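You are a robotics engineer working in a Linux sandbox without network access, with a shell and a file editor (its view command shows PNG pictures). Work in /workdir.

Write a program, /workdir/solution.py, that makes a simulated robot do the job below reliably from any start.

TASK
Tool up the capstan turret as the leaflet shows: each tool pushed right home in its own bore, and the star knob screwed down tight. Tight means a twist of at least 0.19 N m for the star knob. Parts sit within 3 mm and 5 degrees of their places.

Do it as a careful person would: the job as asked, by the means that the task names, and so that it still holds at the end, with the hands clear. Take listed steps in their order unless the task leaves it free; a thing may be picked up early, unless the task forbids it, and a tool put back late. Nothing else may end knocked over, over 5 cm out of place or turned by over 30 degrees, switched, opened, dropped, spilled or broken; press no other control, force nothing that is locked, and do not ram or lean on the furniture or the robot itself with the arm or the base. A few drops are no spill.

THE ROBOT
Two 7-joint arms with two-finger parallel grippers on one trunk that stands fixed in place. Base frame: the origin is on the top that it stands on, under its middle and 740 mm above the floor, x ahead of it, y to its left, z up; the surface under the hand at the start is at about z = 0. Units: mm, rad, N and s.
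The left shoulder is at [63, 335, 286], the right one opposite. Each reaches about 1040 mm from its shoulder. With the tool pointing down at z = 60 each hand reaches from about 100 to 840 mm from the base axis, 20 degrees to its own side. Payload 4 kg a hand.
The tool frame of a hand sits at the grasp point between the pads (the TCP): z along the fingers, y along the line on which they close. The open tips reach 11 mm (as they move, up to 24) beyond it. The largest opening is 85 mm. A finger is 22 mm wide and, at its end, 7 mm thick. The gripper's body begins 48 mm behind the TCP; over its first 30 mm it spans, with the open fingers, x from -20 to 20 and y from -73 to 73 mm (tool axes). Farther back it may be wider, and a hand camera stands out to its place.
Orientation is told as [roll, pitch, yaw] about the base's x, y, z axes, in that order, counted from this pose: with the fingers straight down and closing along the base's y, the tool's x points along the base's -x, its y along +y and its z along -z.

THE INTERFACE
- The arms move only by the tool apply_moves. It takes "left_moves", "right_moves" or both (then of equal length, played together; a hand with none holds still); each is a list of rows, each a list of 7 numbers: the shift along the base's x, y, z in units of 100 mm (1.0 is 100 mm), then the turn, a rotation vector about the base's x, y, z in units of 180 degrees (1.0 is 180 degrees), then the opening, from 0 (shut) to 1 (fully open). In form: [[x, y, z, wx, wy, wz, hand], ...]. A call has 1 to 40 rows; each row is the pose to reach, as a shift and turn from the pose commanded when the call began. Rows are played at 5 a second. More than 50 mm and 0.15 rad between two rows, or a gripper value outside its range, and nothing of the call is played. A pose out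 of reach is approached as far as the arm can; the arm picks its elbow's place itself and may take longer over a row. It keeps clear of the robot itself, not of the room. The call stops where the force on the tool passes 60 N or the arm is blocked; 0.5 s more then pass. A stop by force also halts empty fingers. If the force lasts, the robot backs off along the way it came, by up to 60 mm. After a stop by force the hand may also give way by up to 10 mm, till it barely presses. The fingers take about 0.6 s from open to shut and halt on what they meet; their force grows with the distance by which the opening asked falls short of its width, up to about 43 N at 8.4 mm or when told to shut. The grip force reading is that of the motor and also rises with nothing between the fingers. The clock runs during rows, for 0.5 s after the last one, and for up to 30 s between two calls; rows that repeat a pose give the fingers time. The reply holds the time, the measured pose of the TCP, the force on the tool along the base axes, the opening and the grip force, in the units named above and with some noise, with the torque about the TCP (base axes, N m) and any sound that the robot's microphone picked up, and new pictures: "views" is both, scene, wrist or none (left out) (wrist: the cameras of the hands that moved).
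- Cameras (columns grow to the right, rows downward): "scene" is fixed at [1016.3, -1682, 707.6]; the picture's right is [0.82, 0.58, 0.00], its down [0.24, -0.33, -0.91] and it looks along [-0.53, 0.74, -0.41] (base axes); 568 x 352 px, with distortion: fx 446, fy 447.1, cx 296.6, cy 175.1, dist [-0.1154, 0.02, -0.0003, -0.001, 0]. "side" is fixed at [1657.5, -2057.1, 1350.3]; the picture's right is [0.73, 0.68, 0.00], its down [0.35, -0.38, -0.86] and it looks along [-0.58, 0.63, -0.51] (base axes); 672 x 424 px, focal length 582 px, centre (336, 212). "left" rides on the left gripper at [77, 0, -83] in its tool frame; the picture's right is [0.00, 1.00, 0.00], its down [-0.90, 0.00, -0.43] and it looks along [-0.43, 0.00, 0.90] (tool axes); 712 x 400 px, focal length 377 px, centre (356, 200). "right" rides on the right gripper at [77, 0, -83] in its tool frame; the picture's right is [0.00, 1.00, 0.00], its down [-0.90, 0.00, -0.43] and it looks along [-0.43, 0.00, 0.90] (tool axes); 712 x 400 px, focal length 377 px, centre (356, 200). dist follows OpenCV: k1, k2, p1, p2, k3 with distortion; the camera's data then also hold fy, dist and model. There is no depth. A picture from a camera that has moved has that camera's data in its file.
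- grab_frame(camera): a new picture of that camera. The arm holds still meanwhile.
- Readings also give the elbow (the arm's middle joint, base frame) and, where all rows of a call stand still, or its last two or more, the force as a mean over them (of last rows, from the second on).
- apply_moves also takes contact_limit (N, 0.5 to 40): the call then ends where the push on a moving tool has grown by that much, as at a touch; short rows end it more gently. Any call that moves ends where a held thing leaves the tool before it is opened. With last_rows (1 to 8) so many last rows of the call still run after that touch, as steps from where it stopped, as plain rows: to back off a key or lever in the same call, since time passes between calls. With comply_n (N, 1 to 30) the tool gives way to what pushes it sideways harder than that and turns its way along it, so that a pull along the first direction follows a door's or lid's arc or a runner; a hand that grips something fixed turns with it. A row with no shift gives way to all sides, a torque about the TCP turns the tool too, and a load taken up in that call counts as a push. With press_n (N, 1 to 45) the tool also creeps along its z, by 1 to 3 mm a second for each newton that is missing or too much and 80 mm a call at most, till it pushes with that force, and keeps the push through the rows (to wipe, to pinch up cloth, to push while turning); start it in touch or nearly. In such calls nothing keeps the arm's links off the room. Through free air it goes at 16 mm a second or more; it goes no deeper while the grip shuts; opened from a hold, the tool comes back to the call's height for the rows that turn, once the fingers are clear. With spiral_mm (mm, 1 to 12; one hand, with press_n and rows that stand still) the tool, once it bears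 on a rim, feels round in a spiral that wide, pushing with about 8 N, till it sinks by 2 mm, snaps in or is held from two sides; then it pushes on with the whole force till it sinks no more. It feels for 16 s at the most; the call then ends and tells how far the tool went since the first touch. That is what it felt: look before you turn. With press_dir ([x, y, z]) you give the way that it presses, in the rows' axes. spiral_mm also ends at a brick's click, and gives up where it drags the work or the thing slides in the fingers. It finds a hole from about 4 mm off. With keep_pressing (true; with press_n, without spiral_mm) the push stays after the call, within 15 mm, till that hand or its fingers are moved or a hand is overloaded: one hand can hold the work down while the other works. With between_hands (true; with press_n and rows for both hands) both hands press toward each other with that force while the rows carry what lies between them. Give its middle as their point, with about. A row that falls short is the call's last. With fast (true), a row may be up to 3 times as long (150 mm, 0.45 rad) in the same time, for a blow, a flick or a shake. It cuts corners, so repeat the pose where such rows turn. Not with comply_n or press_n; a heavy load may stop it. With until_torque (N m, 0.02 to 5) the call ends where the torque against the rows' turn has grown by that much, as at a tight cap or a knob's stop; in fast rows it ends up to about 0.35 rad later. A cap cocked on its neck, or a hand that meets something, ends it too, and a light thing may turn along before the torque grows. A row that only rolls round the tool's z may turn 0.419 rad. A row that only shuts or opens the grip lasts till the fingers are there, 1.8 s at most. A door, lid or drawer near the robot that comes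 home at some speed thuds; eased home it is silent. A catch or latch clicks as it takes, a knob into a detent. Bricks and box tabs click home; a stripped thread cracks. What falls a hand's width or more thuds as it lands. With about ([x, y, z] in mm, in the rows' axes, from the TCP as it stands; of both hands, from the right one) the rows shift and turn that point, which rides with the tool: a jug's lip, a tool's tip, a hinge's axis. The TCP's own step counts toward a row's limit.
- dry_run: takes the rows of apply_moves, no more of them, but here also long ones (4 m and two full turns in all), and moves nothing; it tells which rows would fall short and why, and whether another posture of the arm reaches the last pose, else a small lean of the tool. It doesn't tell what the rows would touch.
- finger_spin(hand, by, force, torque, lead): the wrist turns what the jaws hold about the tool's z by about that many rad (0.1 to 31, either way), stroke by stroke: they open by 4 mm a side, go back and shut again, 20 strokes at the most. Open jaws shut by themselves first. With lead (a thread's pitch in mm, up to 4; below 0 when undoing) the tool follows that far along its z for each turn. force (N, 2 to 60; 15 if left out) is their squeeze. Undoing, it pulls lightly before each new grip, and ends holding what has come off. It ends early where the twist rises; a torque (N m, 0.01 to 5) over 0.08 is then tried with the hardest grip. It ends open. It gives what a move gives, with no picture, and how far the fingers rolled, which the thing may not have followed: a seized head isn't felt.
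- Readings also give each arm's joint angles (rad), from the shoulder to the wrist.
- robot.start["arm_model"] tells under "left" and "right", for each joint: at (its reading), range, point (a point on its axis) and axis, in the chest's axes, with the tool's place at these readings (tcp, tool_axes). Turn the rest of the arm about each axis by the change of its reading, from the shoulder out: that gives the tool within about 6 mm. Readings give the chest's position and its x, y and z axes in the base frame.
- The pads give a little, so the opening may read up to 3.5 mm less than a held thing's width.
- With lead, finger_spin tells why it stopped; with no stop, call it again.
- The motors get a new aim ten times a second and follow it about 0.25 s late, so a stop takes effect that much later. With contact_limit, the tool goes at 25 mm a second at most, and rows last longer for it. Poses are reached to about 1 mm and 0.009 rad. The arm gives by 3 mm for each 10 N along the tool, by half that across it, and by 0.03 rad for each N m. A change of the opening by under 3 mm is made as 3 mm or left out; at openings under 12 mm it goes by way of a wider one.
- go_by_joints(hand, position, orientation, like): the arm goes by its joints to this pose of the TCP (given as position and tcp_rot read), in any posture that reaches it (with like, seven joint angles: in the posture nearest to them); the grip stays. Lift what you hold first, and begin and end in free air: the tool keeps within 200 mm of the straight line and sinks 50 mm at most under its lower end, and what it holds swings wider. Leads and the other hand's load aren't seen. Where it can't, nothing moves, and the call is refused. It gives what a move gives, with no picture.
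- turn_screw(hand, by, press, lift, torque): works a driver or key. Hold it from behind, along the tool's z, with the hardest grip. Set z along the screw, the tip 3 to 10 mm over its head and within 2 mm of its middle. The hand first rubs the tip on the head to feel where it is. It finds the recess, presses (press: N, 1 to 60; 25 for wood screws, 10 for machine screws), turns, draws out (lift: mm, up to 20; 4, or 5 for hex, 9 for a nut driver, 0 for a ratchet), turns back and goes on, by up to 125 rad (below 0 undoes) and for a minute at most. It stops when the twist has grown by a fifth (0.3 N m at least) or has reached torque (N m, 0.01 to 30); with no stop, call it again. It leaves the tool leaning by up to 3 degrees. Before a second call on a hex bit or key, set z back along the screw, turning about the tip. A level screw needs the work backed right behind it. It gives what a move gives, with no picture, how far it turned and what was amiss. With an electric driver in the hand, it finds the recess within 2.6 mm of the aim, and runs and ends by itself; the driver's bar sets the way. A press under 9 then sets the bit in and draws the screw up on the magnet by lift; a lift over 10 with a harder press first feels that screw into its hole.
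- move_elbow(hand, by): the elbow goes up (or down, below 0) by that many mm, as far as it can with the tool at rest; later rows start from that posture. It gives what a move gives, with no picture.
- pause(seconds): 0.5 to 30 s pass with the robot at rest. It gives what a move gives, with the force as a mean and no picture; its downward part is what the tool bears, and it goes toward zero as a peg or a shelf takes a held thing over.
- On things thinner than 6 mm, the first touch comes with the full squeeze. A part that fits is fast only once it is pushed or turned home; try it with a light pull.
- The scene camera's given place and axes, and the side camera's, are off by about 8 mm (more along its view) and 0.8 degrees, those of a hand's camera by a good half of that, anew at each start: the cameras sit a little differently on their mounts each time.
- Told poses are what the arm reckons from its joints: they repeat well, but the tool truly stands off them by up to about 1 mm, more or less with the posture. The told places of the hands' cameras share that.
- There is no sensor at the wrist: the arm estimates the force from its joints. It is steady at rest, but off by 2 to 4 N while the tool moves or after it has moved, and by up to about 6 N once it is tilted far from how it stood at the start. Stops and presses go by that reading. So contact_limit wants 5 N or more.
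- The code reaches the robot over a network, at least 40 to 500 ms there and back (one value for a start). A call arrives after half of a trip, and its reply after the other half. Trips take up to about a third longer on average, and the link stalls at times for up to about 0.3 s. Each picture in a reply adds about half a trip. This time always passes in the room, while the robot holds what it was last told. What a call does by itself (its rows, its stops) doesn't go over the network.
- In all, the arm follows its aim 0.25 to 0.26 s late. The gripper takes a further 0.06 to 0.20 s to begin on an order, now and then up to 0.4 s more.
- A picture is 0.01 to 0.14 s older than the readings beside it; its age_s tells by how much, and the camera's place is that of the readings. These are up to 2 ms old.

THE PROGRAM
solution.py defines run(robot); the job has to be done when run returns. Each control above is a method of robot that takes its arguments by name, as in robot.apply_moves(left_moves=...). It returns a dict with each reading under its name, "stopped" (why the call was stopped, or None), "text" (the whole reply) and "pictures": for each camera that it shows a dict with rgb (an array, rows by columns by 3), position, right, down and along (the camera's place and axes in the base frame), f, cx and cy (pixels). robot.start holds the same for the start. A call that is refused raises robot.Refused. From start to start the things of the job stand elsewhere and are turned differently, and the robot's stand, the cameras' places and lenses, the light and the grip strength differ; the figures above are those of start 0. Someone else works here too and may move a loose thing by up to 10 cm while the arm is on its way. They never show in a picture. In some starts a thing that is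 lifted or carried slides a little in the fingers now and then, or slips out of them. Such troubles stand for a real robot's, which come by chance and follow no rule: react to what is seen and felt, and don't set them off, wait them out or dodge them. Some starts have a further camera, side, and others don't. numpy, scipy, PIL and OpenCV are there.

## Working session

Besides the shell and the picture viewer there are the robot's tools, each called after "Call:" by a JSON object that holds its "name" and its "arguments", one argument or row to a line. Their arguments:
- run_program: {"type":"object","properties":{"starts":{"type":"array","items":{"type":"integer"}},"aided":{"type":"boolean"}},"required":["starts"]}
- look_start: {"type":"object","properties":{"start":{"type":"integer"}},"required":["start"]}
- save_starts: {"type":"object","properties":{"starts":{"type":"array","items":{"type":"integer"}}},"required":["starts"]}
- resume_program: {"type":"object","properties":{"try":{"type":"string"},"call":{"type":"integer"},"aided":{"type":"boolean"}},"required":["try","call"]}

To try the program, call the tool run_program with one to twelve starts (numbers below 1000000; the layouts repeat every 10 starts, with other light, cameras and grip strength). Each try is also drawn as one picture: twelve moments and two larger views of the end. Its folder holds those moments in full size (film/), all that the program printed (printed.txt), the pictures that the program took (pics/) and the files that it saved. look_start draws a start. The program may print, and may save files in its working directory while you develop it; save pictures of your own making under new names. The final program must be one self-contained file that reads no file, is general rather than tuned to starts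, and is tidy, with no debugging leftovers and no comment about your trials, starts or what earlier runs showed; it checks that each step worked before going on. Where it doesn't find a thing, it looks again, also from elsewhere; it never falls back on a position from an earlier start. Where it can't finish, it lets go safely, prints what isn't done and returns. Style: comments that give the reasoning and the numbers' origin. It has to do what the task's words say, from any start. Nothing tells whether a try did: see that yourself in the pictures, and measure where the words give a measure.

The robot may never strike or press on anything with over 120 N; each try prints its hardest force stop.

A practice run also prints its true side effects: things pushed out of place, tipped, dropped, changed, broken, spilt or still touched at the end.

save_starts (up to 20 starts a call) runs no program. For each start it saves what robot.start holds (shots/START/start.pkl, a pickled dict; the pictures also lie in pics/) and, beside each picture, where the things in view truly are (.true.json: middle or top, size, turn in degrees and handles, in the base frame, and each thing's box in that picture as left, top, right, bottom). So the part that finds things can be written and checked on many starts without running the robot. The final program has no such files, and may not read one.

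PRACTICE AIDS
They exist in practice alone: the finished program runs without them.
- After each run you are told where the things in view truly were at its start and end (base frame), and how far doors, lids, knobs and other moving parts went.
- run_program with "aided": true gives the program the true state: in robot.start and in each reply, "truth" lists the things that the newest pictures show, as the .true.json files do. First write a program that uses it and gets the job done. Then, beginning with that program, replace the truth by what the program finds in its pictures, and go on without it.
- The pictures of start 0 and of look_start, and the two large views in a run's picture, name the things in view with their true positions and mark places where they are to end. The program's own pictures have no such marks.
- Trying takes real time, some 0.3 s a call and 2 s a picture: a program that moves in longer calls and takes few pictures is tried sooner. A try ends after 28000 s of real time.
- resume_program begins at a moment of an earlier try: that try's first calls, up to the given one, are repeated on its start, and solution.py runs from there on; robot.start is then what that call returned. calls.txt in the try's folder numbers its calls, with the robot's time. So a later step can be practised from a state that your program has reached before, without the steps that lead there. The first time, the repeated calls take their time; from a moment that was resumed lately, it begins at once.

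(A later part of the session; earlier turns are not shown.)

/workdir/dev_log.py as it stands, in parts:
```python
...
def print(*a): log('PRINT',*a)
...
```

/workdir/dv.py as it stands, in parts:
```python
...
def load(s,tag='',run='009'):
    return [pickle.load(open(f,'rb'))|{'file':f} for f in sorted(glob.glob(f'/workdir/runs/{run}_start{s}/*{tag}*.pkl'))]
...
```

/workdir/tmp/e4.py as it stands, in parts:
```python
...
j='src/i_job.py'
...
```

View /workdir/runs/023_start140/film.png

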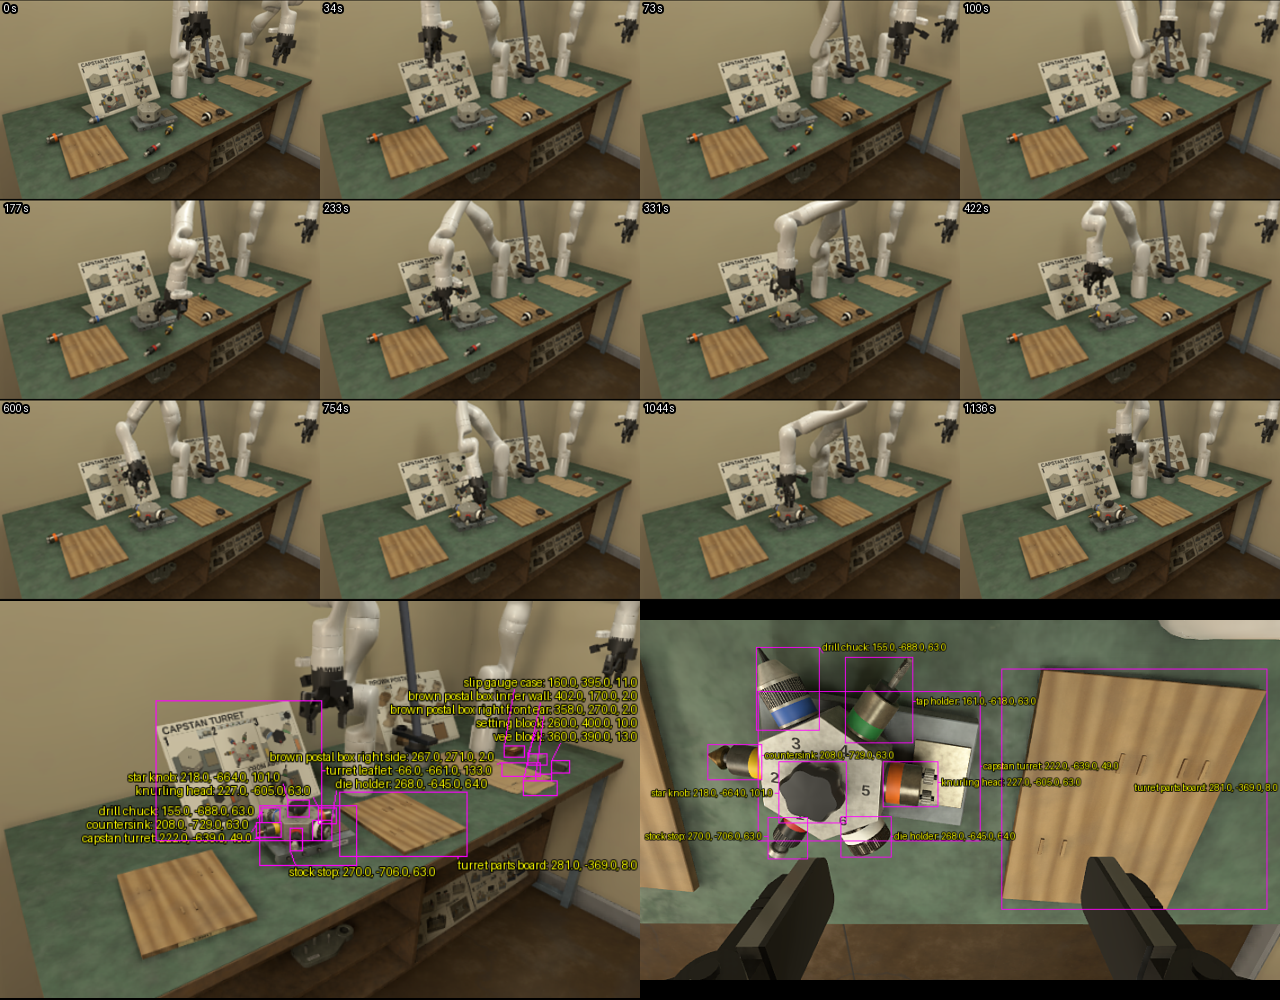

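```bash
cd /workdir && ls runs/023_start140 | head; wc -l runs/023_start140/calls.txt; tail -n 110 runs/023_start140/calls.txt | cut -c1-200; ls runs/023_start140/pics | tail -40
```

```text
calls.txt
film
film.png
pics
printed.txt
solution.py
375 runs/023_start140/calls.txt
266 754.4 s apply_moves
267 757.2 s apply_moves
268 759.6 s apply_moves
269 761.4 s apply_moves
270 762.8 s apply_moves
271 766.9 s go_by_joints
272 770.6 s go_by_joints
273 770.9 s grab_frame
274 774.5 s go_by_joints
275 777.5 s go_by_joints
276 777.8 s grab_frame
277 781.8 s go_by_joints
278 785.0 s go_by_joints
279 785.4 s grab_frame
280 792.3 s go_by_joints
281 792.6 s grab_frame
282 797.8 s go_by_joints
283 798.8 s apply_moves
284 800.0 s apply_moves
285 801.0 s apply_moves
286 801.4 s dry_run
287 801.7 s grab_frame
288 803.4 s apply_moves
289 804.4 s apply_moves
290 808.9 s apply_moves
291 810.8 s apply_moves
292 811.1 s grab_frame
293 812.6 s dry_run
294 822.0 s apply_moves
295 831.4 s apply_moves
296 833.8 s apply_moves
297 835.4 s apply_moves
298 835.8 s grab_frame
299 837.5 s dry_run
300 845.3 s apply_moves
301 849.2 s apply_moves
302 850.3 s apply_moves
303 853.5 s apply_moves
304 854.7 s apply_moves
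305 856.3 s apply_moves
306 857.8 s apply_moves
307 858.8 s apply_moves
308 862.3 s go_by_joints
309 862.7 s grab_frame
310 869.0 s go_by_joints
311 869.3 s grab_frame
312 872.8 s go_by_joints
313 873.1 s grab_frame
314 876.2 s go_by_joints
315 876.5 s grab_frame
316 880.9 s go_by_joints
317 881.9 s apply_moves
318 883.0 s apply_moves
319 884.1 s apply_moves
320 884.4 s dry_run
321 884.7 s grab_frame
322 886.2 s apply_moves
323 887.3 s apply_moves
324 891.8 s apply_moves
325 893.6 s apply_moves
326 893.9 s grab_frame
327 895.5 s dry_run
328 903.5 s apply_moves
329 909.2 s apply_moves
330 909.6 s grab_frame
331 911.0 s apply_moves
332 912.0 s apply_moves
333 913.0 s apply_moves
334 915.3 s apply_moves
335 982.7 s finger_spin
336 1043.9 s finger_spin
337 1069.6 s finger_spin
338 1070.8 s apply_moves
339 1072.4 s apply_moves
340 1073.7 s apply_moves
341 1076.0 s go_by_joints
342 1078.3 s go_by_joints
343 1078.6 s grab_frame
344 1082.6 s go_by_joints
345 1082.9 s grab_frame
346 1090.3 s go_by_joints
347 1091.3 s apply_moves
348 1092.5 s apply_moves
349 1093.5 s apply_moves
350 1094.0 s dry_run
351 1094.4 s grab_frame
352 1096.1 s apply_moves
353 1097.1 s apply_moves
354 1101.6 s apply_moves
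355 1103.6 s apply_moves
356 1104.8 s apply_moves
357 1106.1 s apply_moves
358 1107.3 s apply_moves
359 1108.6 s apply_moves
360 1109.9 s apply_moves
361 1111.1 s apply_moves
362 1112.3 s apply_moves
363 1113.5 s apply_moves
364 1114.8 s apply_moves
365 1116.0 s apply_moves
366 1117.1 s apply_moves
367 1118.3 s apply_moves
368 1120.0 s apply_moves
369 1121.4 s apply_moves
370 1123.8 s go_by_joints
371 1124.2 s grab_frame
372 1131.2 s go_by_joints
373 1131.5 s grab_frame
374 1134.9 s go_by_joints
375 1135.2 s grab_frame
317_right.json
317_right.png
320_right.json
320_right.png
323_right.json
323_right.png
325_right.json
325_right.png
332_right.json
332_right.png
337_right.json
337_right.png
343_right.json
343_right.png
355_right.json
355_right.png
357_right.json
357_right.png
359_right.json
359_right.png
361_right.json
361_right.png
367_right.json
367_right.png
373_right.json
373_right.png
377_right.json
377_right.png
392_right.json
392_right.png
394_right.json
394_right.png
400_right.json
400_right.png
421_right.json
421_right.png
423_right.json
423_right.png
425_right.json
425_right.png
```

```bash
cd /workdir && cat > pk.py <<'E'
import sys,glob,json,numpy as np,cv2
def pics(run):
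    calls=[l.split() for l in open(f'{run}/calls.txt')]
    g=[int(c[0]) for c in calls if c[-1]=='grab_frame']
    f=sorted(glob.glob(f'{run}/pics/*_right.png'))
    f=f[len(f)-len(g):]
    return dict(zip(g,f))
if __name__=='__main__':
    run=sys.argv[1]; P=pics(run)
    ims=[]
    for c in map(int,sys.argv[2:]):
        im=cv2.imread(P[c]); j=json.load(open(P[c].replace('.png','.json')))
        print(c,P[c],j.get('position'),j.get('along'))
        cv2.putText(im,str(c),(5,20),0,0.7,(0,255,255),2); ims.append(im)
    while len(ims)%2: ims.append(0*ims[0])
    cv2.imwrite('/tmp/pk.png',np.vstack([np.hstack(ims[i:i+2]) for i in range(0,len(ims),2)]))
E
python pk.py runs/023_start140 287 292 298 330
```

```text
287 runs/023_start140/pics/332_right.png [390.2, -256.1, 207.1] [0.0034, -0.4337, -0.901]
292 runs/023_start140/pics/337_right.png [390.9, -258.4, 122.2] [-0.0011, -0.4228, -0.9063]
298 runs/023_start140/pics/343_right.png [338.8, -607.7, 216.1] [-0.3514, -0.173, -0.9201]
330 runs/023_start140/pics/377_right.png [288.2, -634.5, 228.4] [-0.393, -0.1542, -0.9065]
```

View /tmp/pk.png

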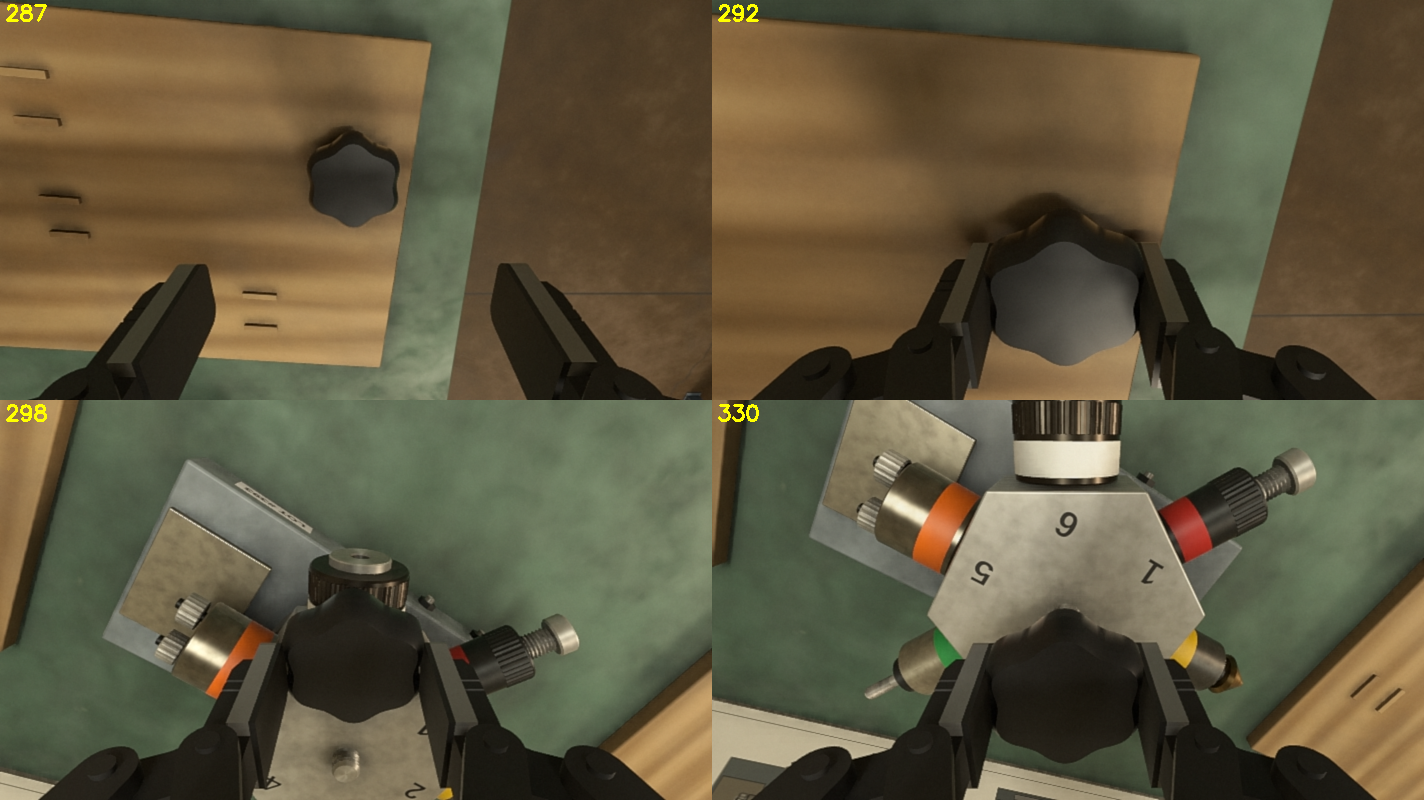

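```bash
cd /workdir && python - <<'E'
import cv2,numpy as np,json
from pk import pics
for run in ('runs/023_start144','runs/023_start142'):
    P=pics(run)
    ks=sorted(P)
    print(run,[(k,int(json.load(open(P[k].replace('.png','.json')))['position'][2])) for k in ks])
E
```

```text
runs/023_start144 [(4, 411), (8, 412), (10, 412), (14, 412), (18, 412), (22, 412), (26, 412), (29, 412), (32, 413), (35, 260), (37, 260), (39, 260), (41, 260), (43, 225), (45, 178), (49, 177), (58, 193), (63, 109), (67, 159), (78, 236), (80, 218), (82, 181), (85, 196), (91, 195), (100, 174), (102, 174), (108, 194), (113, 107), (118, 158), (130, 190), (132, 244), (134, 180), (136, 184), (142, 196), (147, 110), (151, 154), (163, 219), (165, 237), (167, 194), (170, 196), (177, 207), (182, 125), (187, 158), (197, 189), (199, 243), (201, 198), (203, 180), (209, 195), (214, 113), (219, 163), (230, 191), (232, 244), (234, 198), (236, 180), (242, 193), (247, 111), (251, 163), (262, 189), (264, 237), (267, 191), (269, 192), (275, 207), (280, 121), (285, 227), (297, 261), (299, 232), (305, 282), (323, 285), (325, 285), (327, 190), (329, 243), (332, 190), (335, 242), (338, 355)]
runs/023_start142 [(4, 411), (7, 412), (9, 412), (13, 412), (15, 412), (19, 413), (24, 412), (28, 412), (32, 412), (36, 258), (39, 259), (42, 259), (45, 225), (47, 282), (49, 177), (51, 176), (57, 194), (66, 190), (68, 193), (74, 206), (79, 120), (83, 155), (95, 191), (97, 243), (100, 189), (103, 191), (110, 216), (115, 132), (120, 170), (131, 237), (133, 237), (136, 206), (138, 195), (144, 181), (149, 97), (151, 97), (162, 184), (164, 181), (170, 187), (175, 105), (183, 258), (185, 179), (191, 186), (196, 103), (201, 138), (213, 243), (216, 189), (219, 182), (221, 204), (227, 197), (232, 111), (237, 155), (248, 218), (250, 237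), (252, 177), (254, 176), (260, 193), (265, 109), (270, 159), (281, 237), (283, 219), (285, 182), (287, 184), (293, 194), (298, 111), (303, 156), (314, 219), (316, 236), (319, 181), (321, 181), (327, 188), (332, 104), (337, 227), (349, 232), (351, 232), (357, 283), (379, 285), (381, 285), (383, 236), (385, 218), (387, 355)]
```

```bash
cd /workdir && python pk.py runs/023_start144 85 91 100 108 >/dev/null; cp /tmp/pk.png /tmp/a.png; python pk.py runs/023_start142 51 57 66 74 >/dev/null; python -c "
import cv2,numpy as np
cv2.imwrite('/tmp/pk.png',cv2.resize(np.vstack([cv2.imread('/tmp/a.png'),cv2.imread('/tmp/pk.png')]),None,fx=0.75,fy=0.75,interpolation=cv2.INTER_AREA))"
```

```text
(no output)
```

View /tmp/pk.png

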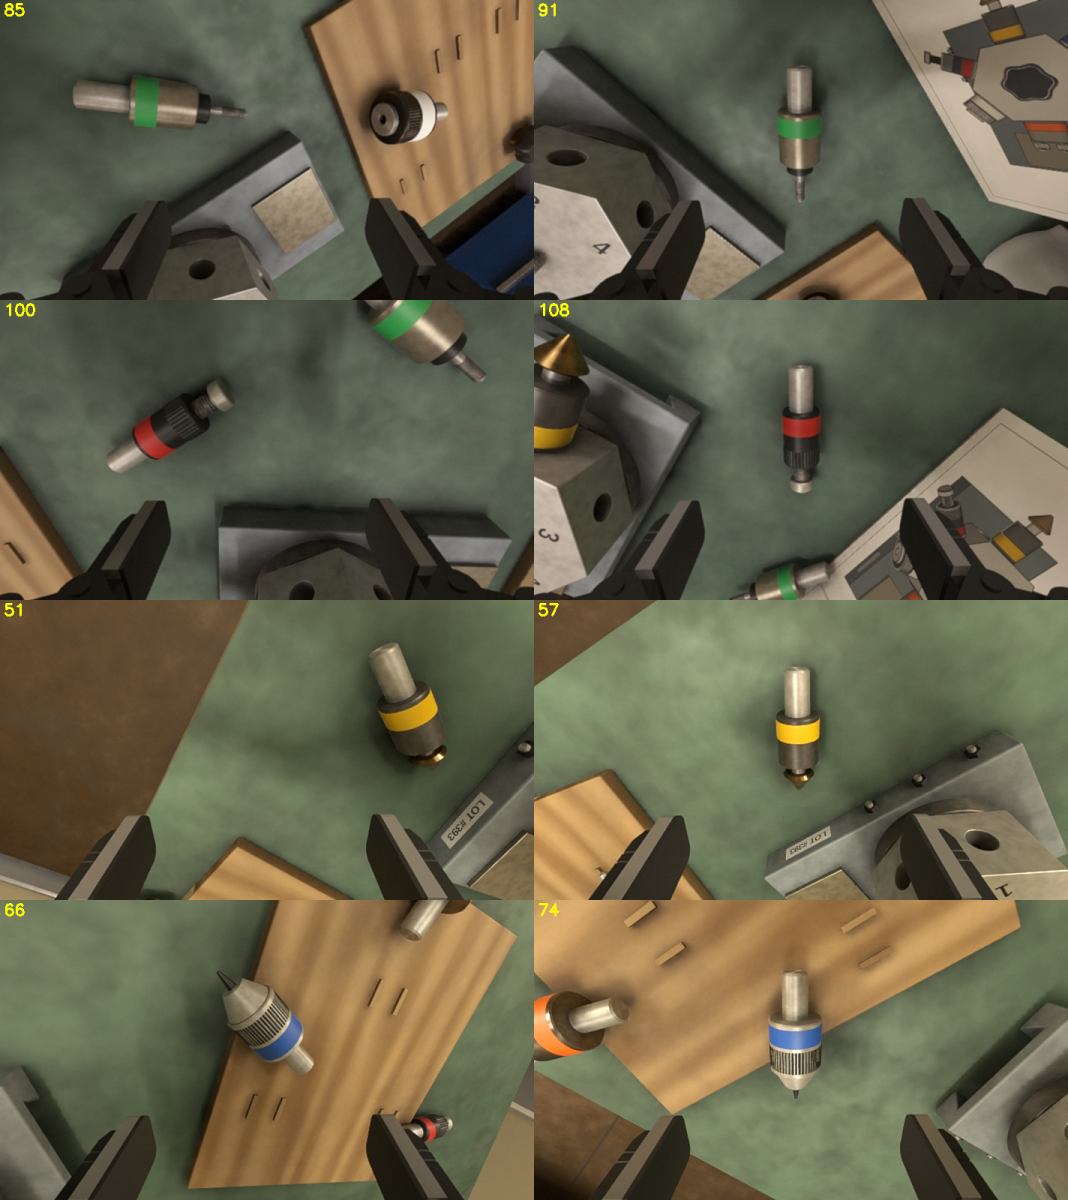

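Call:
{"name": "run_program", "arguments": {
  "starts": [145,146,147,148,149]
}}

```text
start 145: the program ran to its end; ended at 1272 s after 457 calls; force stops 0; side effects: none; picture: runs/024_start145/film.png
truly, at the start (base frame, mm): capstan turret middle [244.0, -639.0, 49.0], turned 94.0 degrees; stock stop middle [316.0, -953.0, 25.0], turned -176.0 degrees; countersink middle [459.0, -347.0, 14.0], turned 122.0 degrees; drill chuck middle [384.0, -852.0, 29.0], turned -105.0 degrees; tap holder middle [141.0, -235.0, 15.0], turned -118.0 degrees; knurling head middle [395.0, -664.0, 19.0], turned -151.0 degrees; die holder middle [123.0, -566.0, 21.0], turned -39.0 degrees; star knob middle [271.0, -274.0, 25.0], turned 47.0 degrees; turret leaflet middle [-47.0, -686.0, 133.0], turned 91.0 degrees; brown postal box left front ear middle [358.0, 70.0, 2.0], turned to 0.0 degrees (shut 90.0, open 0.0); brown postal box left side middle [267.0, 69.0, 2.0], turned to 0.0 degrees (shut 90.0, open 0.0); brown postal box inner wall middle [402.0, 170.0, 2.0], turned to 0.0 degrees (shut 90.0, open 0.0)
truly, at the end (base frame, mm): capstan turret middle [244.0, -639.0, 49.0], turned 94.0 degrees; stock stop middle [306.0, -694.0, 63.0], turned -26.0 degrees; countersink middle [250.0, -729.0, 63.0], turned -86.0 degrees; drill chuck middle [189.0, -702.0, 63.0], turned -146.0 degrees; tap holder middle [179.0, -632.0, 63.0], turned 154.0 degrees; knurling head middle [241.0, -605.0, 63.0], turned 94.0 degrees; die holder middle [290.0, -634.0, 64.0], turned 34.0 degrees; star knob middle [245.0, -664.0, 101.0], turned -69.0 degrees; turret parts board middle [256.0, -950.0, 8.0], turned 87.0 degrees; turret leaflet middle [-47.0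, -686.0, 133.0], turned 91.0 degrees; vee block middle [360.0, 390.0, 13.0], turned 96.0 degrees; setting block middle [260.0, 400.0, 10.0], turned 85.0 degrees; brown postal box right front ear middle [358.0, 270.0, 2.0], turned to 0.0 degrees (shut 90.0, open 0.0); brown postal box right side middle [267.0, 271.0, 2.0], turned to 0.0 degrees (shut 90.0, open 0.0); brown postal box inner wall middle [402.0, 170.0, 2.0], turned to 0.0 degrees (shut 90.0, open 0.0); slip gauge case middle [160.0, 395.0, 11.0], turned 93.0 degrees
truly, parts that move: brown postal box left front ear turns from 90 (shut) to 0 (open) degrees: 0 at the start, 0 to 0 on the way, 0 at the end; brown postal box left side turns from 90 (shut) to 0 (open) degrees: 0 at the start, 0 to 0 on the way, 0 at the end; brown postal box inner wall turns from 90 (shut) to 0 (open) degrees: 0 at the start, 0 to 0 on the way, 0 at the end; brown postal box wall top turns from 90 (shut) to 0 (open) degrees: 0 at the start, 0 to 0 on the way, 0 at the end; brown postal box front wall turns from 90 (shut) to 0 (open) degrees: -0 at the start, -0 to -0 on the way, -0 at the end; brown postal box right front ear turns from 90 (shut) to 0 (open) degrees: 0 at the start, 0 to 0 on the way, 0 at the end; brown postal box right side turns from 90 (shut) to 0 (open) degrees: 0 at the start, 0 to 0 on the way, 0 at the end; brown postal box left back ear turns from 90 (shut) to 0 (open) degrees: 0 at the start, 0 to 0 on the way, 0 at the end
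trying again: the die holder did not get to its place (stopped in row 5 (right hand): the held thing left the tool; the commanded pose is now the measured one)
trying again: the die holder did not get to its place (stopped in row 7 (right hand): the held thing left the tool; the commanded pose is now the measured one)
all six tools are home and the star knob is tight

start 146: the program ran to its end; ended at 1041 s after 377 calls; force stops 0; side effects: none; picture: runs/024_start146/film.png
truly, at the start (base frame, mm): capstan turret middle [222.0, -654.0, 49.0], turned 85.0 degrees; stock stop middle [387.0, -906.0, 25.0], turned 35.0 degrees; countersink middle [182.0, -429.0, 26.0], turned -172.0 degrees; drill chuck middle [350.0, -761.0, 17.0], turned -83.0 degrees; tap holder middle [206.0, -308.0, 27.0], turned 77.0 degrees; knurling head middle [127.0, -917.0, 31.0], turned -34.0 degrees; die holder middle [355.0, -524.0, 21.0], turned 173.0 degrees; star knob middle [396.0, -398.0, 25.0], turned 55.0 degrees; turret leaflet middle [-90.0, -685.0, 133.0], turned 94.0 degrees; brown postal box left front ear middle [358.0, 70.0, 2.0], turned to 0.0 degrees (shut 90.0, open 0.0); brown postal box inner wall middle [402.0, 170.0, 2.0], turned to 0.0 degrees (shut 90.0, open 0.0); brown postal box wall top middle [380.0, 170.0, 2.0], turned to 0.0 degrees (shut 90.0, open 0.0); brown postal box front wall middle [357.0, 170.0, 2.0], turned to -0.0 degrees (shut 90.0, open 0.0); brown postal box left side middle [267.0, 69.0, 2.0], turned to 0.0 degrees (shut 90.0, open 0.0)
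truly, at the end (base frame, mm): capstan turret middle [222.0, -654.0, 49.0], turned 85.0 degrees; stock stop middle [275.0, -717.0, 63.0], turned -35.0 degrees; countersink middle [214.0, -744.0, 63.0], turned -95.0 degrees; drill chuck middle [158.0, -707.0, 63.0], turned -155.0 degrees; tap holder middle [159.0, -637.0, 64.0], turned 145.0 degrees; knurling head middle [225.0, -619.0, 63.0], turned 85.0 degrees; die holder middle [268.0, -656.0, 64.0], turned 25.0 degrees; star knob middle [219.0, -679.0, 101.0], turned -77.0 degrees; turret parts board middle [256.0, -977.0, 8.0], turned 82.0 degrees; vee block middle [360.0, 390.0, 13.0], turned 96.0 degrees; turret leaflet middle [-90.0, -685.0, 133.0], turned 94.0 degrees; setting block middle [260.0, 400.0, 10.0], turned 85.0 degrees; brown postal box right front ear middle [358.0, 270.0, 2.0], turned to 0.0 degrees (shut 90.0, open 0.0); brown postal box right side middle [267.0, 271.0, 2.0], turned to 0.0 degrees (shut 90.0, open 0.0); brown postal box inner wall middle [402.0, 170.0, 2.0], turned to 0.0 degrees (shut 90.0, open 0.0); slip gauge case middle [160.0, 395.0, 11.0], turned 93.0 degrees
truly, parts that move: brown postal box left front ear turns from 90 (shut) to 0 (open) degrees: 0 at the start, 0 to 0 on the way, 0 at the end; brown postal box inner wall turns from 90 (shut) to 0 (open) degrees: 0 at the start, 0 to 0 on the way, 0 at the end; brown postal box wall top turns from 90 (shut) to 0 (open) degrees: 0 at the start, 0 to 0 on the way, 0 at the end; brown postal box front wall turns from 90 (shut) to 0 (open) degrees: -0 at the start, -0 to -0 on the way, -0 at the end; brown postal box left side turns from 90 (shut) to 0 (open) degrees: 0 at the start, 0 to 0 on the way, 0 at the end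; brown postal box right front ear turns from 90 (shut) to 0 (open) degrees: 0 at the start, 0 to 0 on the way, 0 at the end; brown postal box right side turns from 90 (shut) to 0 (open) degrees: 0 at the start, 0 to 0 on the way, 0 at the end; brown postal box left back ear turns from 90 (shut) to 0 (open) degrees: 0 at the start, 0 to 0 on the way, 0 at the end
trying again: the countersink can't be brought to its place as it is held
trying again: the countersink did not get to its place (stopped in row 16 (right hand): the held thing left the tool; the commanded pose is now the measured one)
all six tools are home and the star knob is tight

start 147: the program ran to its end; ended at 1007 s after 343 calls; force stops 0; side effects: none; picture: runs/024_start147/film.png
truly, at the start (base frame, mm): capstan turret middle [225.0, -695.0, 49.0], turned 99.0 degrees; stock stop middle [229.0, -954.0, 25.0], turned -64.0 degrees; countersink middle [237.0, -461.0, 26.0], turned -40.0 degrees; drill chuck middle [334.0, -792.0, 17.0], turned 97.0 degrees; tap holder middle [316.0, -253.0, 16.0], turned 108.0 degrees; knurling head middle [441.0, -880.0, 19.0], turned -56.0 degrees; die holder middle [185.0, -235.0, 21.0], turned 151.0 degrees; star knob middle [445.0, -363.0, 18.0], turned -114.0 degrees; turret leaflet middle [-103.0, -677.0, 133.0], turned 82.0 degrees; brown postal box left front ear middle [358.0, 70.0, 2.0], turned to 0.0 degrees (shut 90.0, open 0.0); brown postal box inner wall middle [402.0, 170.0, 2.0], turned to 0.0 degrees (shut 90.0, open 0.0); brown postal box left side middle [267.0, 69.0, 2.0], turned to 0.0 degrees (shut 90.0, open 0.0); brown postal box wall top middle [380.0, 170.0, 2.0], turned to 0.0 degrees (shut 90.0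, open 0.0); brown postal box front wall middle [357.0, 170.0, 2.0], turned to -0.0 degrees (shut 90.0, open 0.0)
truly, at the end (base frame, mm): capstan turret middle [225.0, -695.0, 49.0], turned 99.0 degrees; stock stop middle [291.0, -745.0, 63.0], turned -21.0 degrees; countersink middle [238.0, -785.0, 63.0], turned -81.0 degrees; drill chuck middle [176.0, -762.0, 63.0], turned -141.0 degrees; tap holder middle [160.0, -693.0, 63.0], turned 159.0 degrees; knurling head middle [220.0, -661.0, 63.0], turned 99.0 degrees; die holder middle [271.0, -687.0, 64.0], turned 39.0 degrees; star knob middle [229.0, -720.0, 101.0], turned 86.0 degrees; vee block middle [360.0, 390.0, 13.0], turned 96.0 degrees; turret parts board middle [291.0, -401.0, 8.0], turned 96.0 degrees; setting block middle [260.0, 400.0, 10.0], turned 85.0 degrees; brown postal box right front ear middle [358.0, 270.0, 2.0], turned to 0.0 degrees (shut 90.0, open 0.0); brown postal box right side middle [267.0, 271.0, 2.0], turned to 0.0 degrees (shut 90.0, open 0.0); turret parts board middle [280.0, -965.0, 8.0], turned 94.0 degrees; brown postal box inner wall middle [402.0, 170.0, 2.0], turned to 0.0 degrees (shut 90.0, open 0.0); slip gauge case middle [160.0, 395.0, 11.0], turned 93.0 degrees
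truly, parts that move: brown postal box left front ear turns from 90 (shut) to 0 (open) degrees: 0 at the start, 0 to 0 on the way, 0 at the end; brown postal box inner wall turns from 90 (shut) to 0 (open) degrees: 0 at the start, 0 to 0 on the way, 0 at the end; brown postal box left side turns from 90 (shut) to 0 (open) degrees: 0 at the start, 0 to 0 on the way, 0 at the end; brown postal box wall top turns from 90 (shut) to 0 (open) degrees: 0 at the start, 0 to 0 on the way, 0 at the end; brown postal box front wall turns from 90 (shut) to 0 (open) degrees: -0 at the start, -0 to -0 on the way, -0 at the end; brown postal box right front ear turns from 90 (shut) to 0 (open) degrees: 0 at the start, 0 to 0 on the way, 0 at the end; brown postal box right side turns from 90 (shut) to 0 (open) degrees: 0 at the start, 0 to 0 on the way, 0 at the end; brown postal box left back ear turns from 90 (shut) to 0 (open) degrees: 0 at the start, 0 to 0 on the way, 0 at the end
trying again: the fingers did not close on the stock stop as they should
all six tools are home and the star knob is tight

start 148: the program ran to its end; ended at 1425 s after 512 calls; force stops 0; side effects: none; picture: runs/024_start148/film.png
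truly, at the start (base frame, mm): capstan turret middle [200.0, -276.0, 49.0], turned 89.0 degrees; stock stop middle [344.0, -442.0, 13.0], turned 172.0 degrees; countersink middle [132.0, -36.0, 26.0], turned -59.0 degrees; drill chuck middle [148.0, -728.0, 29.0], turned 118.0 degrees; tap holder middle [332.0, -100.0, 27.0], turned -143.0 degrees; knurling head middle [245.0, -510.0, 20.0], turned 103.0 degrees; die holder middle [69.0, -138.0, 21.0], turned -163.0 degrees; star knob middle [368.0, 59.0, 14.0], turned -58.0 degrees; turret parts board middle [237.0, -634.0, 8.0], turned 102.0 degrees; turret parts board middle [214.0, -5.0, 8.0], turned 91.0 degrees
truly, at the end (base frame, mm): capstan turret middle [241.0, -273.0, 49.0], turned 91.0 degrees; stock stop middle [300.0, -331.0, 63.0], turned -29.0 degrees; countersink middle [242.0, -364.0, 64.0], turned -89.0 degrees; drill chuck middle [183.0, -333.0, 63.0], turned -149.0 degrees; tap holder middle [177.0, -263.0, 63.0], turned 151.0 degrees; knurling head middle [240.0, -239.0, 63.0], turned 91.0 degrees; die holder middle [287.0, -271.0, 64.0], turned 31.0 degrees; star knob middle [241.0, -298.0, 101.0], turned -162.0 degrees; turret parts board middle [412.0, -579.0, 8.0], turned 86.0 degrees; brown postal box inner wall middle [352.0, 520.0, 2.0], turned to 0.0 degrees (shut 90.0, open 0.0); brown postal box wall top middle [330.0, 520.0, 2.0], turned to 0.0 degrees (shut 90.0, open 0.0); brown postal box left front ear middle [308.0, 420.0, 2.0], turned to 0.0 degrees (shut 90.0, open 0.0); brown postal box front wall middle [308.0, 520.0, 2.0], turned to -0.0 degrees (shut 90.0, open 0.0); brown postal box right front ear middle [309.0, 620.0, 2.0], turned to 0.0 degrees (shut 90.0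, open 0.0); brown postal box left side middle [217.0, 419.0, 2.0], turned to 0.0 degrees (shut 90.0, open 0.0); brown postal box middle [217.0, 520.0, 2.0], turned 90.0 degrees
truly, parts that move: brown postal box inner wall turns from 90 (shut) to 0 (open) degrees: 0 at the start, 0 to 0 on the way, 0 at the end; brown postal box wall top turns from 90 (shut) to 0 (open) degrees: 0 at the start, 0 to 0 on the way, 0 at the end; brown postal box left front ear turns from 90 (shut) to 0 (open) degrees: 0 at the start, 0 to 0 on the way, 0 at the end; brown postal box front wall turns from 90 (shut) to 0 (open) degrees: -0 at the start, -0 to -0 on the way, -0 at the end; brown postal box right front ear turns from 90 (shut) to 0 (open) degrees: 0 at the start, 0 to 0 on the way, 0 at the end; brown postal box left side turns from 90 (shut) to 0 (open) degrees: 0 at the start, 0 to 0 on the way, 0 at the end; brown postal box right side turns from 90 (shut) to 0 (open) degrees: 0 at the start, 0 to 0 on the way, 0 at the end; brown postal box left back ear turns from 90 (shut) to 0 (open) degrees: 0 at the start, 0 to 0 on the way, 0 at the end
trying again: the fingers did not close on the stock stop as they should
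trying again: the die holder did not get to its place (stopped in row 12 (right hand): the held thing left the tool; the commanded pose is now the measured one)
trying again: the stock stop has slipped
all six tools are home and the star knob is tight

start 149: the program ran to its end; ended at 1333 s after 464 calls; force stops 0; side effects: none; picture: runs/024_start149/film.png
truly, at the start (base frame, mm): capstan turret middle [211.0, -313.0, 49.0], turned 93.0 degrees; stock stop middle [172.0, -609.0, 25.0], turned -170.0 degrees; countersink middle [168.0, -169.0, 14.0], turned -179.0 degrees; drill chuck middle [374.0, -602.0, 29.0], turned -30.0 degrees; tap holder middle [289.0, -141.0, 27.0], turned 29.0 degrees; knurling head middle [70.0, -449.0, 19.0], turned -156.0 degrees; die holder middle [181.0, -71.0, 33.0], turned -152.0 degrees; star knob middle [374.0, 41.0, 18.0], turned 129.0 degrees; turret parts board middle [246.0, -623.0, 8.0], turned 94.0 degrees; turret parts board middle [224.0, -42.0, 8.0], turned 92.0 degrees
truly, at the end (base frame, mm): capstan turret middle [260.0, -314.0, 49.0], turned 92.0 degrees; stock stop middle [320.0, -370.0, 63.0], turned -28.0 degrees; countersink middle [263.0, -404.0, 63.0], turned -88.0 degrees; drill chuck middle [203.0, -374.0, 63.0], turned -148.0 degrees; tap holder middle [196.0, -304.0, 63.0], turned 152.0 degrees; knurling head middle [258.0, -279.0, 63.0], turned 92.0 degrees; die holder middle [306.0, -310.0, 64.0], turned 32.0 degrees; star knob middle [260.0, -339.0, 101.0], turned 20.0 degrees; turret parts board middle [224.0, -42.0, 8.0], turned 92.0 degrees; brown postal box inner wall middle [352.0, 520.0, 2.0], turned to 0.0 degrees (shut 90.0, open 0.0); brown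 postal box wall top middle [330.0, 520.0, 2.0], turned to 0.0 degrees (shut 90.0, open 0.0); brown postal box left front ear middle [308.0, 420.0, 2.0], turned to 0.0 degrees (shut 90.0, open 0.0); brown postal box front wall middle [308.0, 520.0, 2.0], turned to -0.0 degrees (shut 90.0, open 0.0); brown postal box right front ear middle [309.0, 620.0, 2.0], turned to 0.0 degrees (shut 90.0, open 0.0); brown postal box left side middle [217.0, 419.0, 2.0], turned to 0.0 degrees (shut 90.0, open 0.0); brown postal box middle [217.0, 520.0, 2.0], turned 90.0 degrees
truly, parts that move: brown postal box inner wall turns from 90 (shut) to 0 (open) degrees: 0 at the start, 0 to 0 on the way, 0 at the end; brown postal box wall top turns from 90 (shut) to 0 (open) degrees: 0 at the start, 0 to 0 on the way, 0 at the end; brown postal box left front ear turns from 90 (shut) to 0 (open) degrees: 0 at the start, 0 to 0 on the way, 0 at the end; brown postal box front wall turns from 90 (shut) to 0 (open) degrees: -0 at the start, -0 to -0 on the way, -0 at the end; brown postal box left side turns from 90 (shut) to 0 (open) degrees: 0 at the start, 0 to 0 on the way, 0 at the end; brown postal box right side turns from 90 (shut) to 0 (open) degrees: 0 at the start, 0 to 0 on the way, 0 at the end; brown postal box left lid wing turns from 90 (shut) to 0 (open) degrees: 0 at the start, 0 to 0 on the way, 0 at the end; brown postal box right front ear turns from 90 (shut) to 0 (open) degrees: 0 at the start, 0 to 0 on the way, 0 at the end
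all six tools are home and the star knob is tight
```

View /workdir/runs/024_start148/film.png

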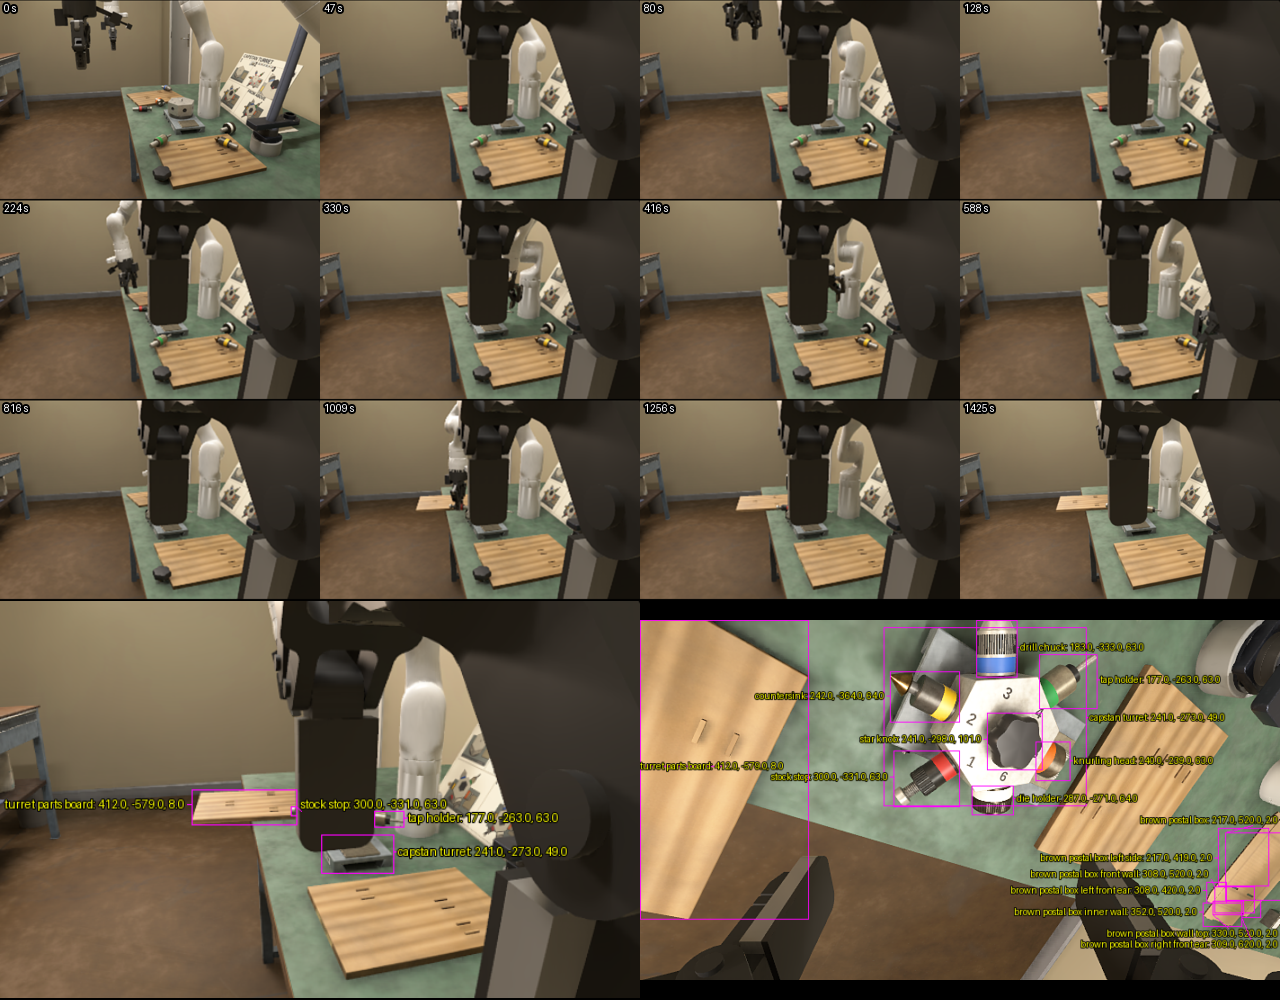

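View /workdir/runs/024_start149/film.png

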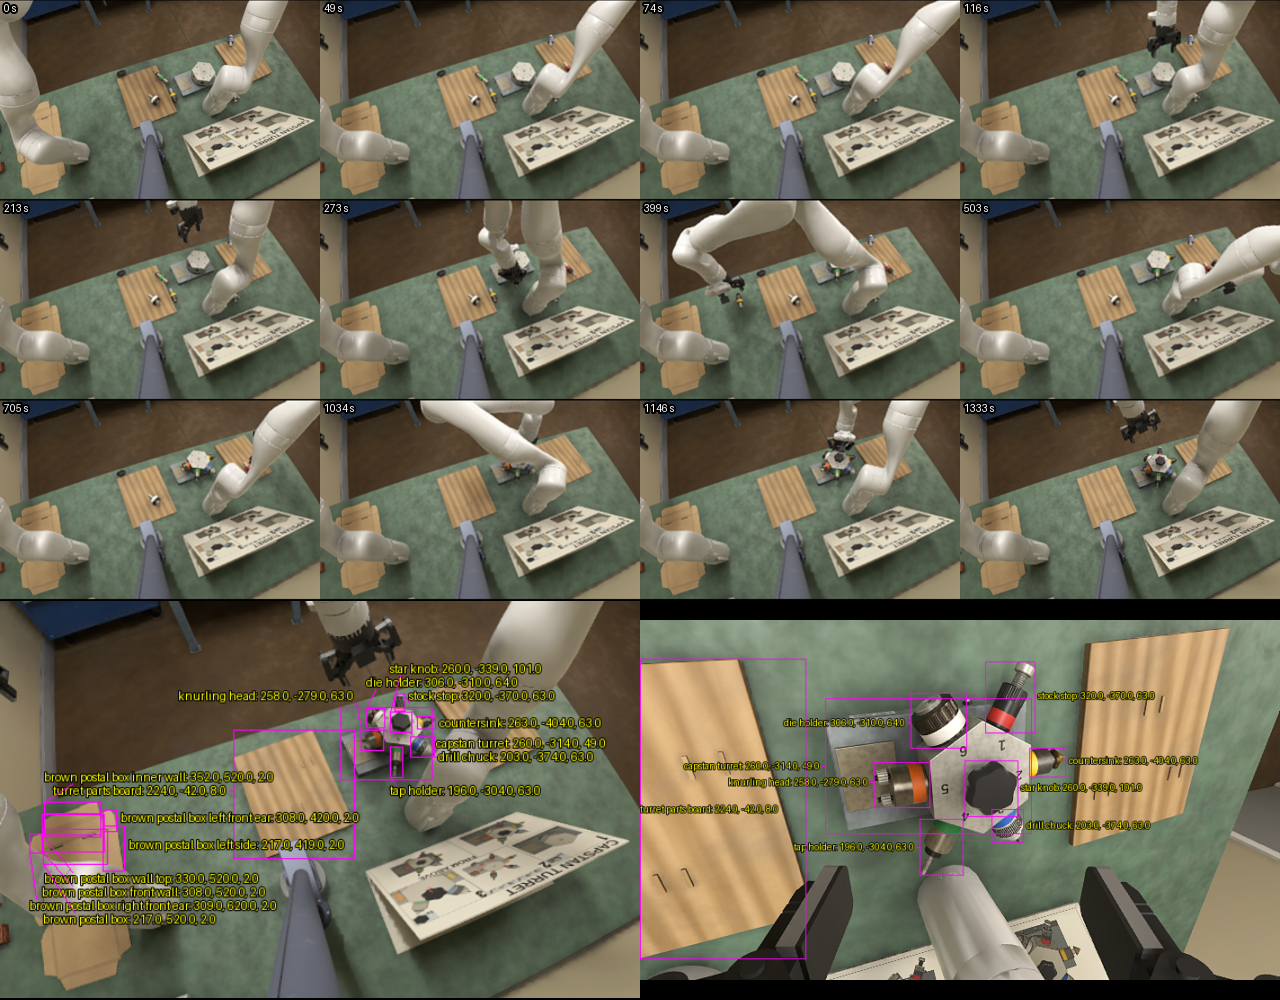

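```bash
cd /workdir && awk '$2>780 && $2<1060' runs/024_start148/calls.txt | awk '{printf "%s:%s:%s  ", $1,$2,substr($4,1,5)} END{print ""}'; python - <<'E'
import json
from pk import pics
run='runs/024_start148'
P=pics(run)
for k in sorted(P):
    if 280<k<400: print(k,json.load(open(P[k].replace('.png','.json')))['position'])
E
```

```text
292:782.0:apply  293:783.8:apply  294:783.9:grab_  295:785.0:dry_r  296:794.4:apply  297:803.7:apply  298:803.8:grab_  299:805.0:apply  300:805.8:apply  301:806.6:apply  302:808.6:apply  303:816.4:apply  304:818.7:apply  305:819.7:apply  306:821.1:apply  307:822.6:apply  308:828.7:go_by  309:828.9:grab_  310:836.6:go_by  311:844.0:go_by  312:844.1:grab_  313:845.8:go_by  314:845.9:grab_  315:853.3:go_by  316:859.6:go_by  317:859.8:grab_  318:869.8:go_by  319:870.6:apply  320:871.5:apply  321:872.3:apply  322:872.4:dry_r  323:872.6:grab_  324:874.2:apply  325:875.1:apply  326:879.3:apply  327:880.4:apply  328:880.5:grab_  329:881.5:dry_r  330:891.7:apply  331:902.1:apply  332:904.0:apply  333:904.8:apply  334:908.2:apply  335:909.2:apply  336:910.7:apply  337:912.1:apply  338:915.0:go_by  339:915.1:grab_  340:917.7:go_by  341:917.8:grab_  342:923.1:go_by  343:924.0:apply  344:924.8:apply  345:925.6:apply  346:925.8:dry_r  347:925.9:grab_  348:927.6:apply  349:928.4:apply  350:932.7:apply  351:933.7:apply  352:933.8:grab_  353:935.0:dry_r  354:943.1:apply  355:950.8:apply  356:958.5:apply  357:963.6:apply  358:963.8:grab_  359:965.5:apply  360:965.6:grab_  361:967.6:apply  362:971.1:apply  363:972.4:apply  364:973.8:apply  365:975.2:apply  366:976.1:apply  367:978.6:go_by  368:978.7:grab_  369:984.3:go_by  370:984.4:grab_  371:990.6:go_by  372:991.5:apply  373:992.3:apply  374:993.2:apply  375:993.3:dry_r  376:993.4:grab_  377:994.9:apply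  378:995.7:apply  379:999.9:apply  380:1001.0:apply  381:1001.1:grab_  382:1002.0:dry_r  383:1007.1:apply  384:1007.3:grab_  385:1008.5:apply  386:1009.3:apply  387:1012.1:apply  388:1013.8:apply  389:1016.8:apply  390:1018.3:apply  391:1019.7:apply  392:1021.0:apply  393:1025.4:go_by  394:1025.5:grab_  395:1030.1:go_by  396:1030.2:grab_  397:1033.2:go_by  398:1035.8:go_by  399:1035.9:grab_  400:1043.4:go_by  401:1043.6:grab_  402:1049.2:go_by  403:1050.1:apply  404:1050.9:apply  405:1051.8:apply  406:1051.9:dry_r  407:1052.0:grab_  408:1053.5:apply  409:1054.3:apply  410:1058.6:apply  
281 [81.6, -669.6, 193.5]
283 [246.7, -734.8, 193.9]
289 [188.4, -804.7, 196.5]
294 [188.0, -804.2, 112.9]
298 [274.7, -328.4, 142.3]
309 [230.0, -318.4, 244.1]
312 [231.2, -446.1, 190.1]
314 [211.0, -466.4, 196.5]
317 [311.8, -362.5, 176.9]
323 [305.5, -492.1, 179.6]
328 [312.9, -480.2, 94.8]
339 [119.9, -880.5, 176.3]
341 [-44.0, -814.0, 176.3]
347 [85.7, -869.8, 193.8]
352 [85.7, -869.5, 108.8]
358 [316.3, -307.1, 161.0]
360 [316.3, -307.2, 161.1]
368 [307.9, -268.5, 191.8]
370 [500.0, -350.4, 175.7]
376 [344.4, -321.9, 193.6]
381 [345.3, -321.7, 108.4]
384 [316.5, -305.3, 159.2]
394 [423.2, -401.2, 190.9]
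396 [332.4, -312.2, 243.3]
399 [301.4, -9.2, 181.8]
```

```bash
cd /workdir && python pk.py runs/024_start148 312 314 317 323 328 339 347 358 >/dev/null; python -c "
import cv2,numpy as np
cv2.imwrite('/tmp/pk.png',cv2.resize(cv2.imread('/tmp/pk.png'),None,fx=0.8,fy=0.8,interpolation=cv2.INTER_AREA))"
```

```text
(no output)
```

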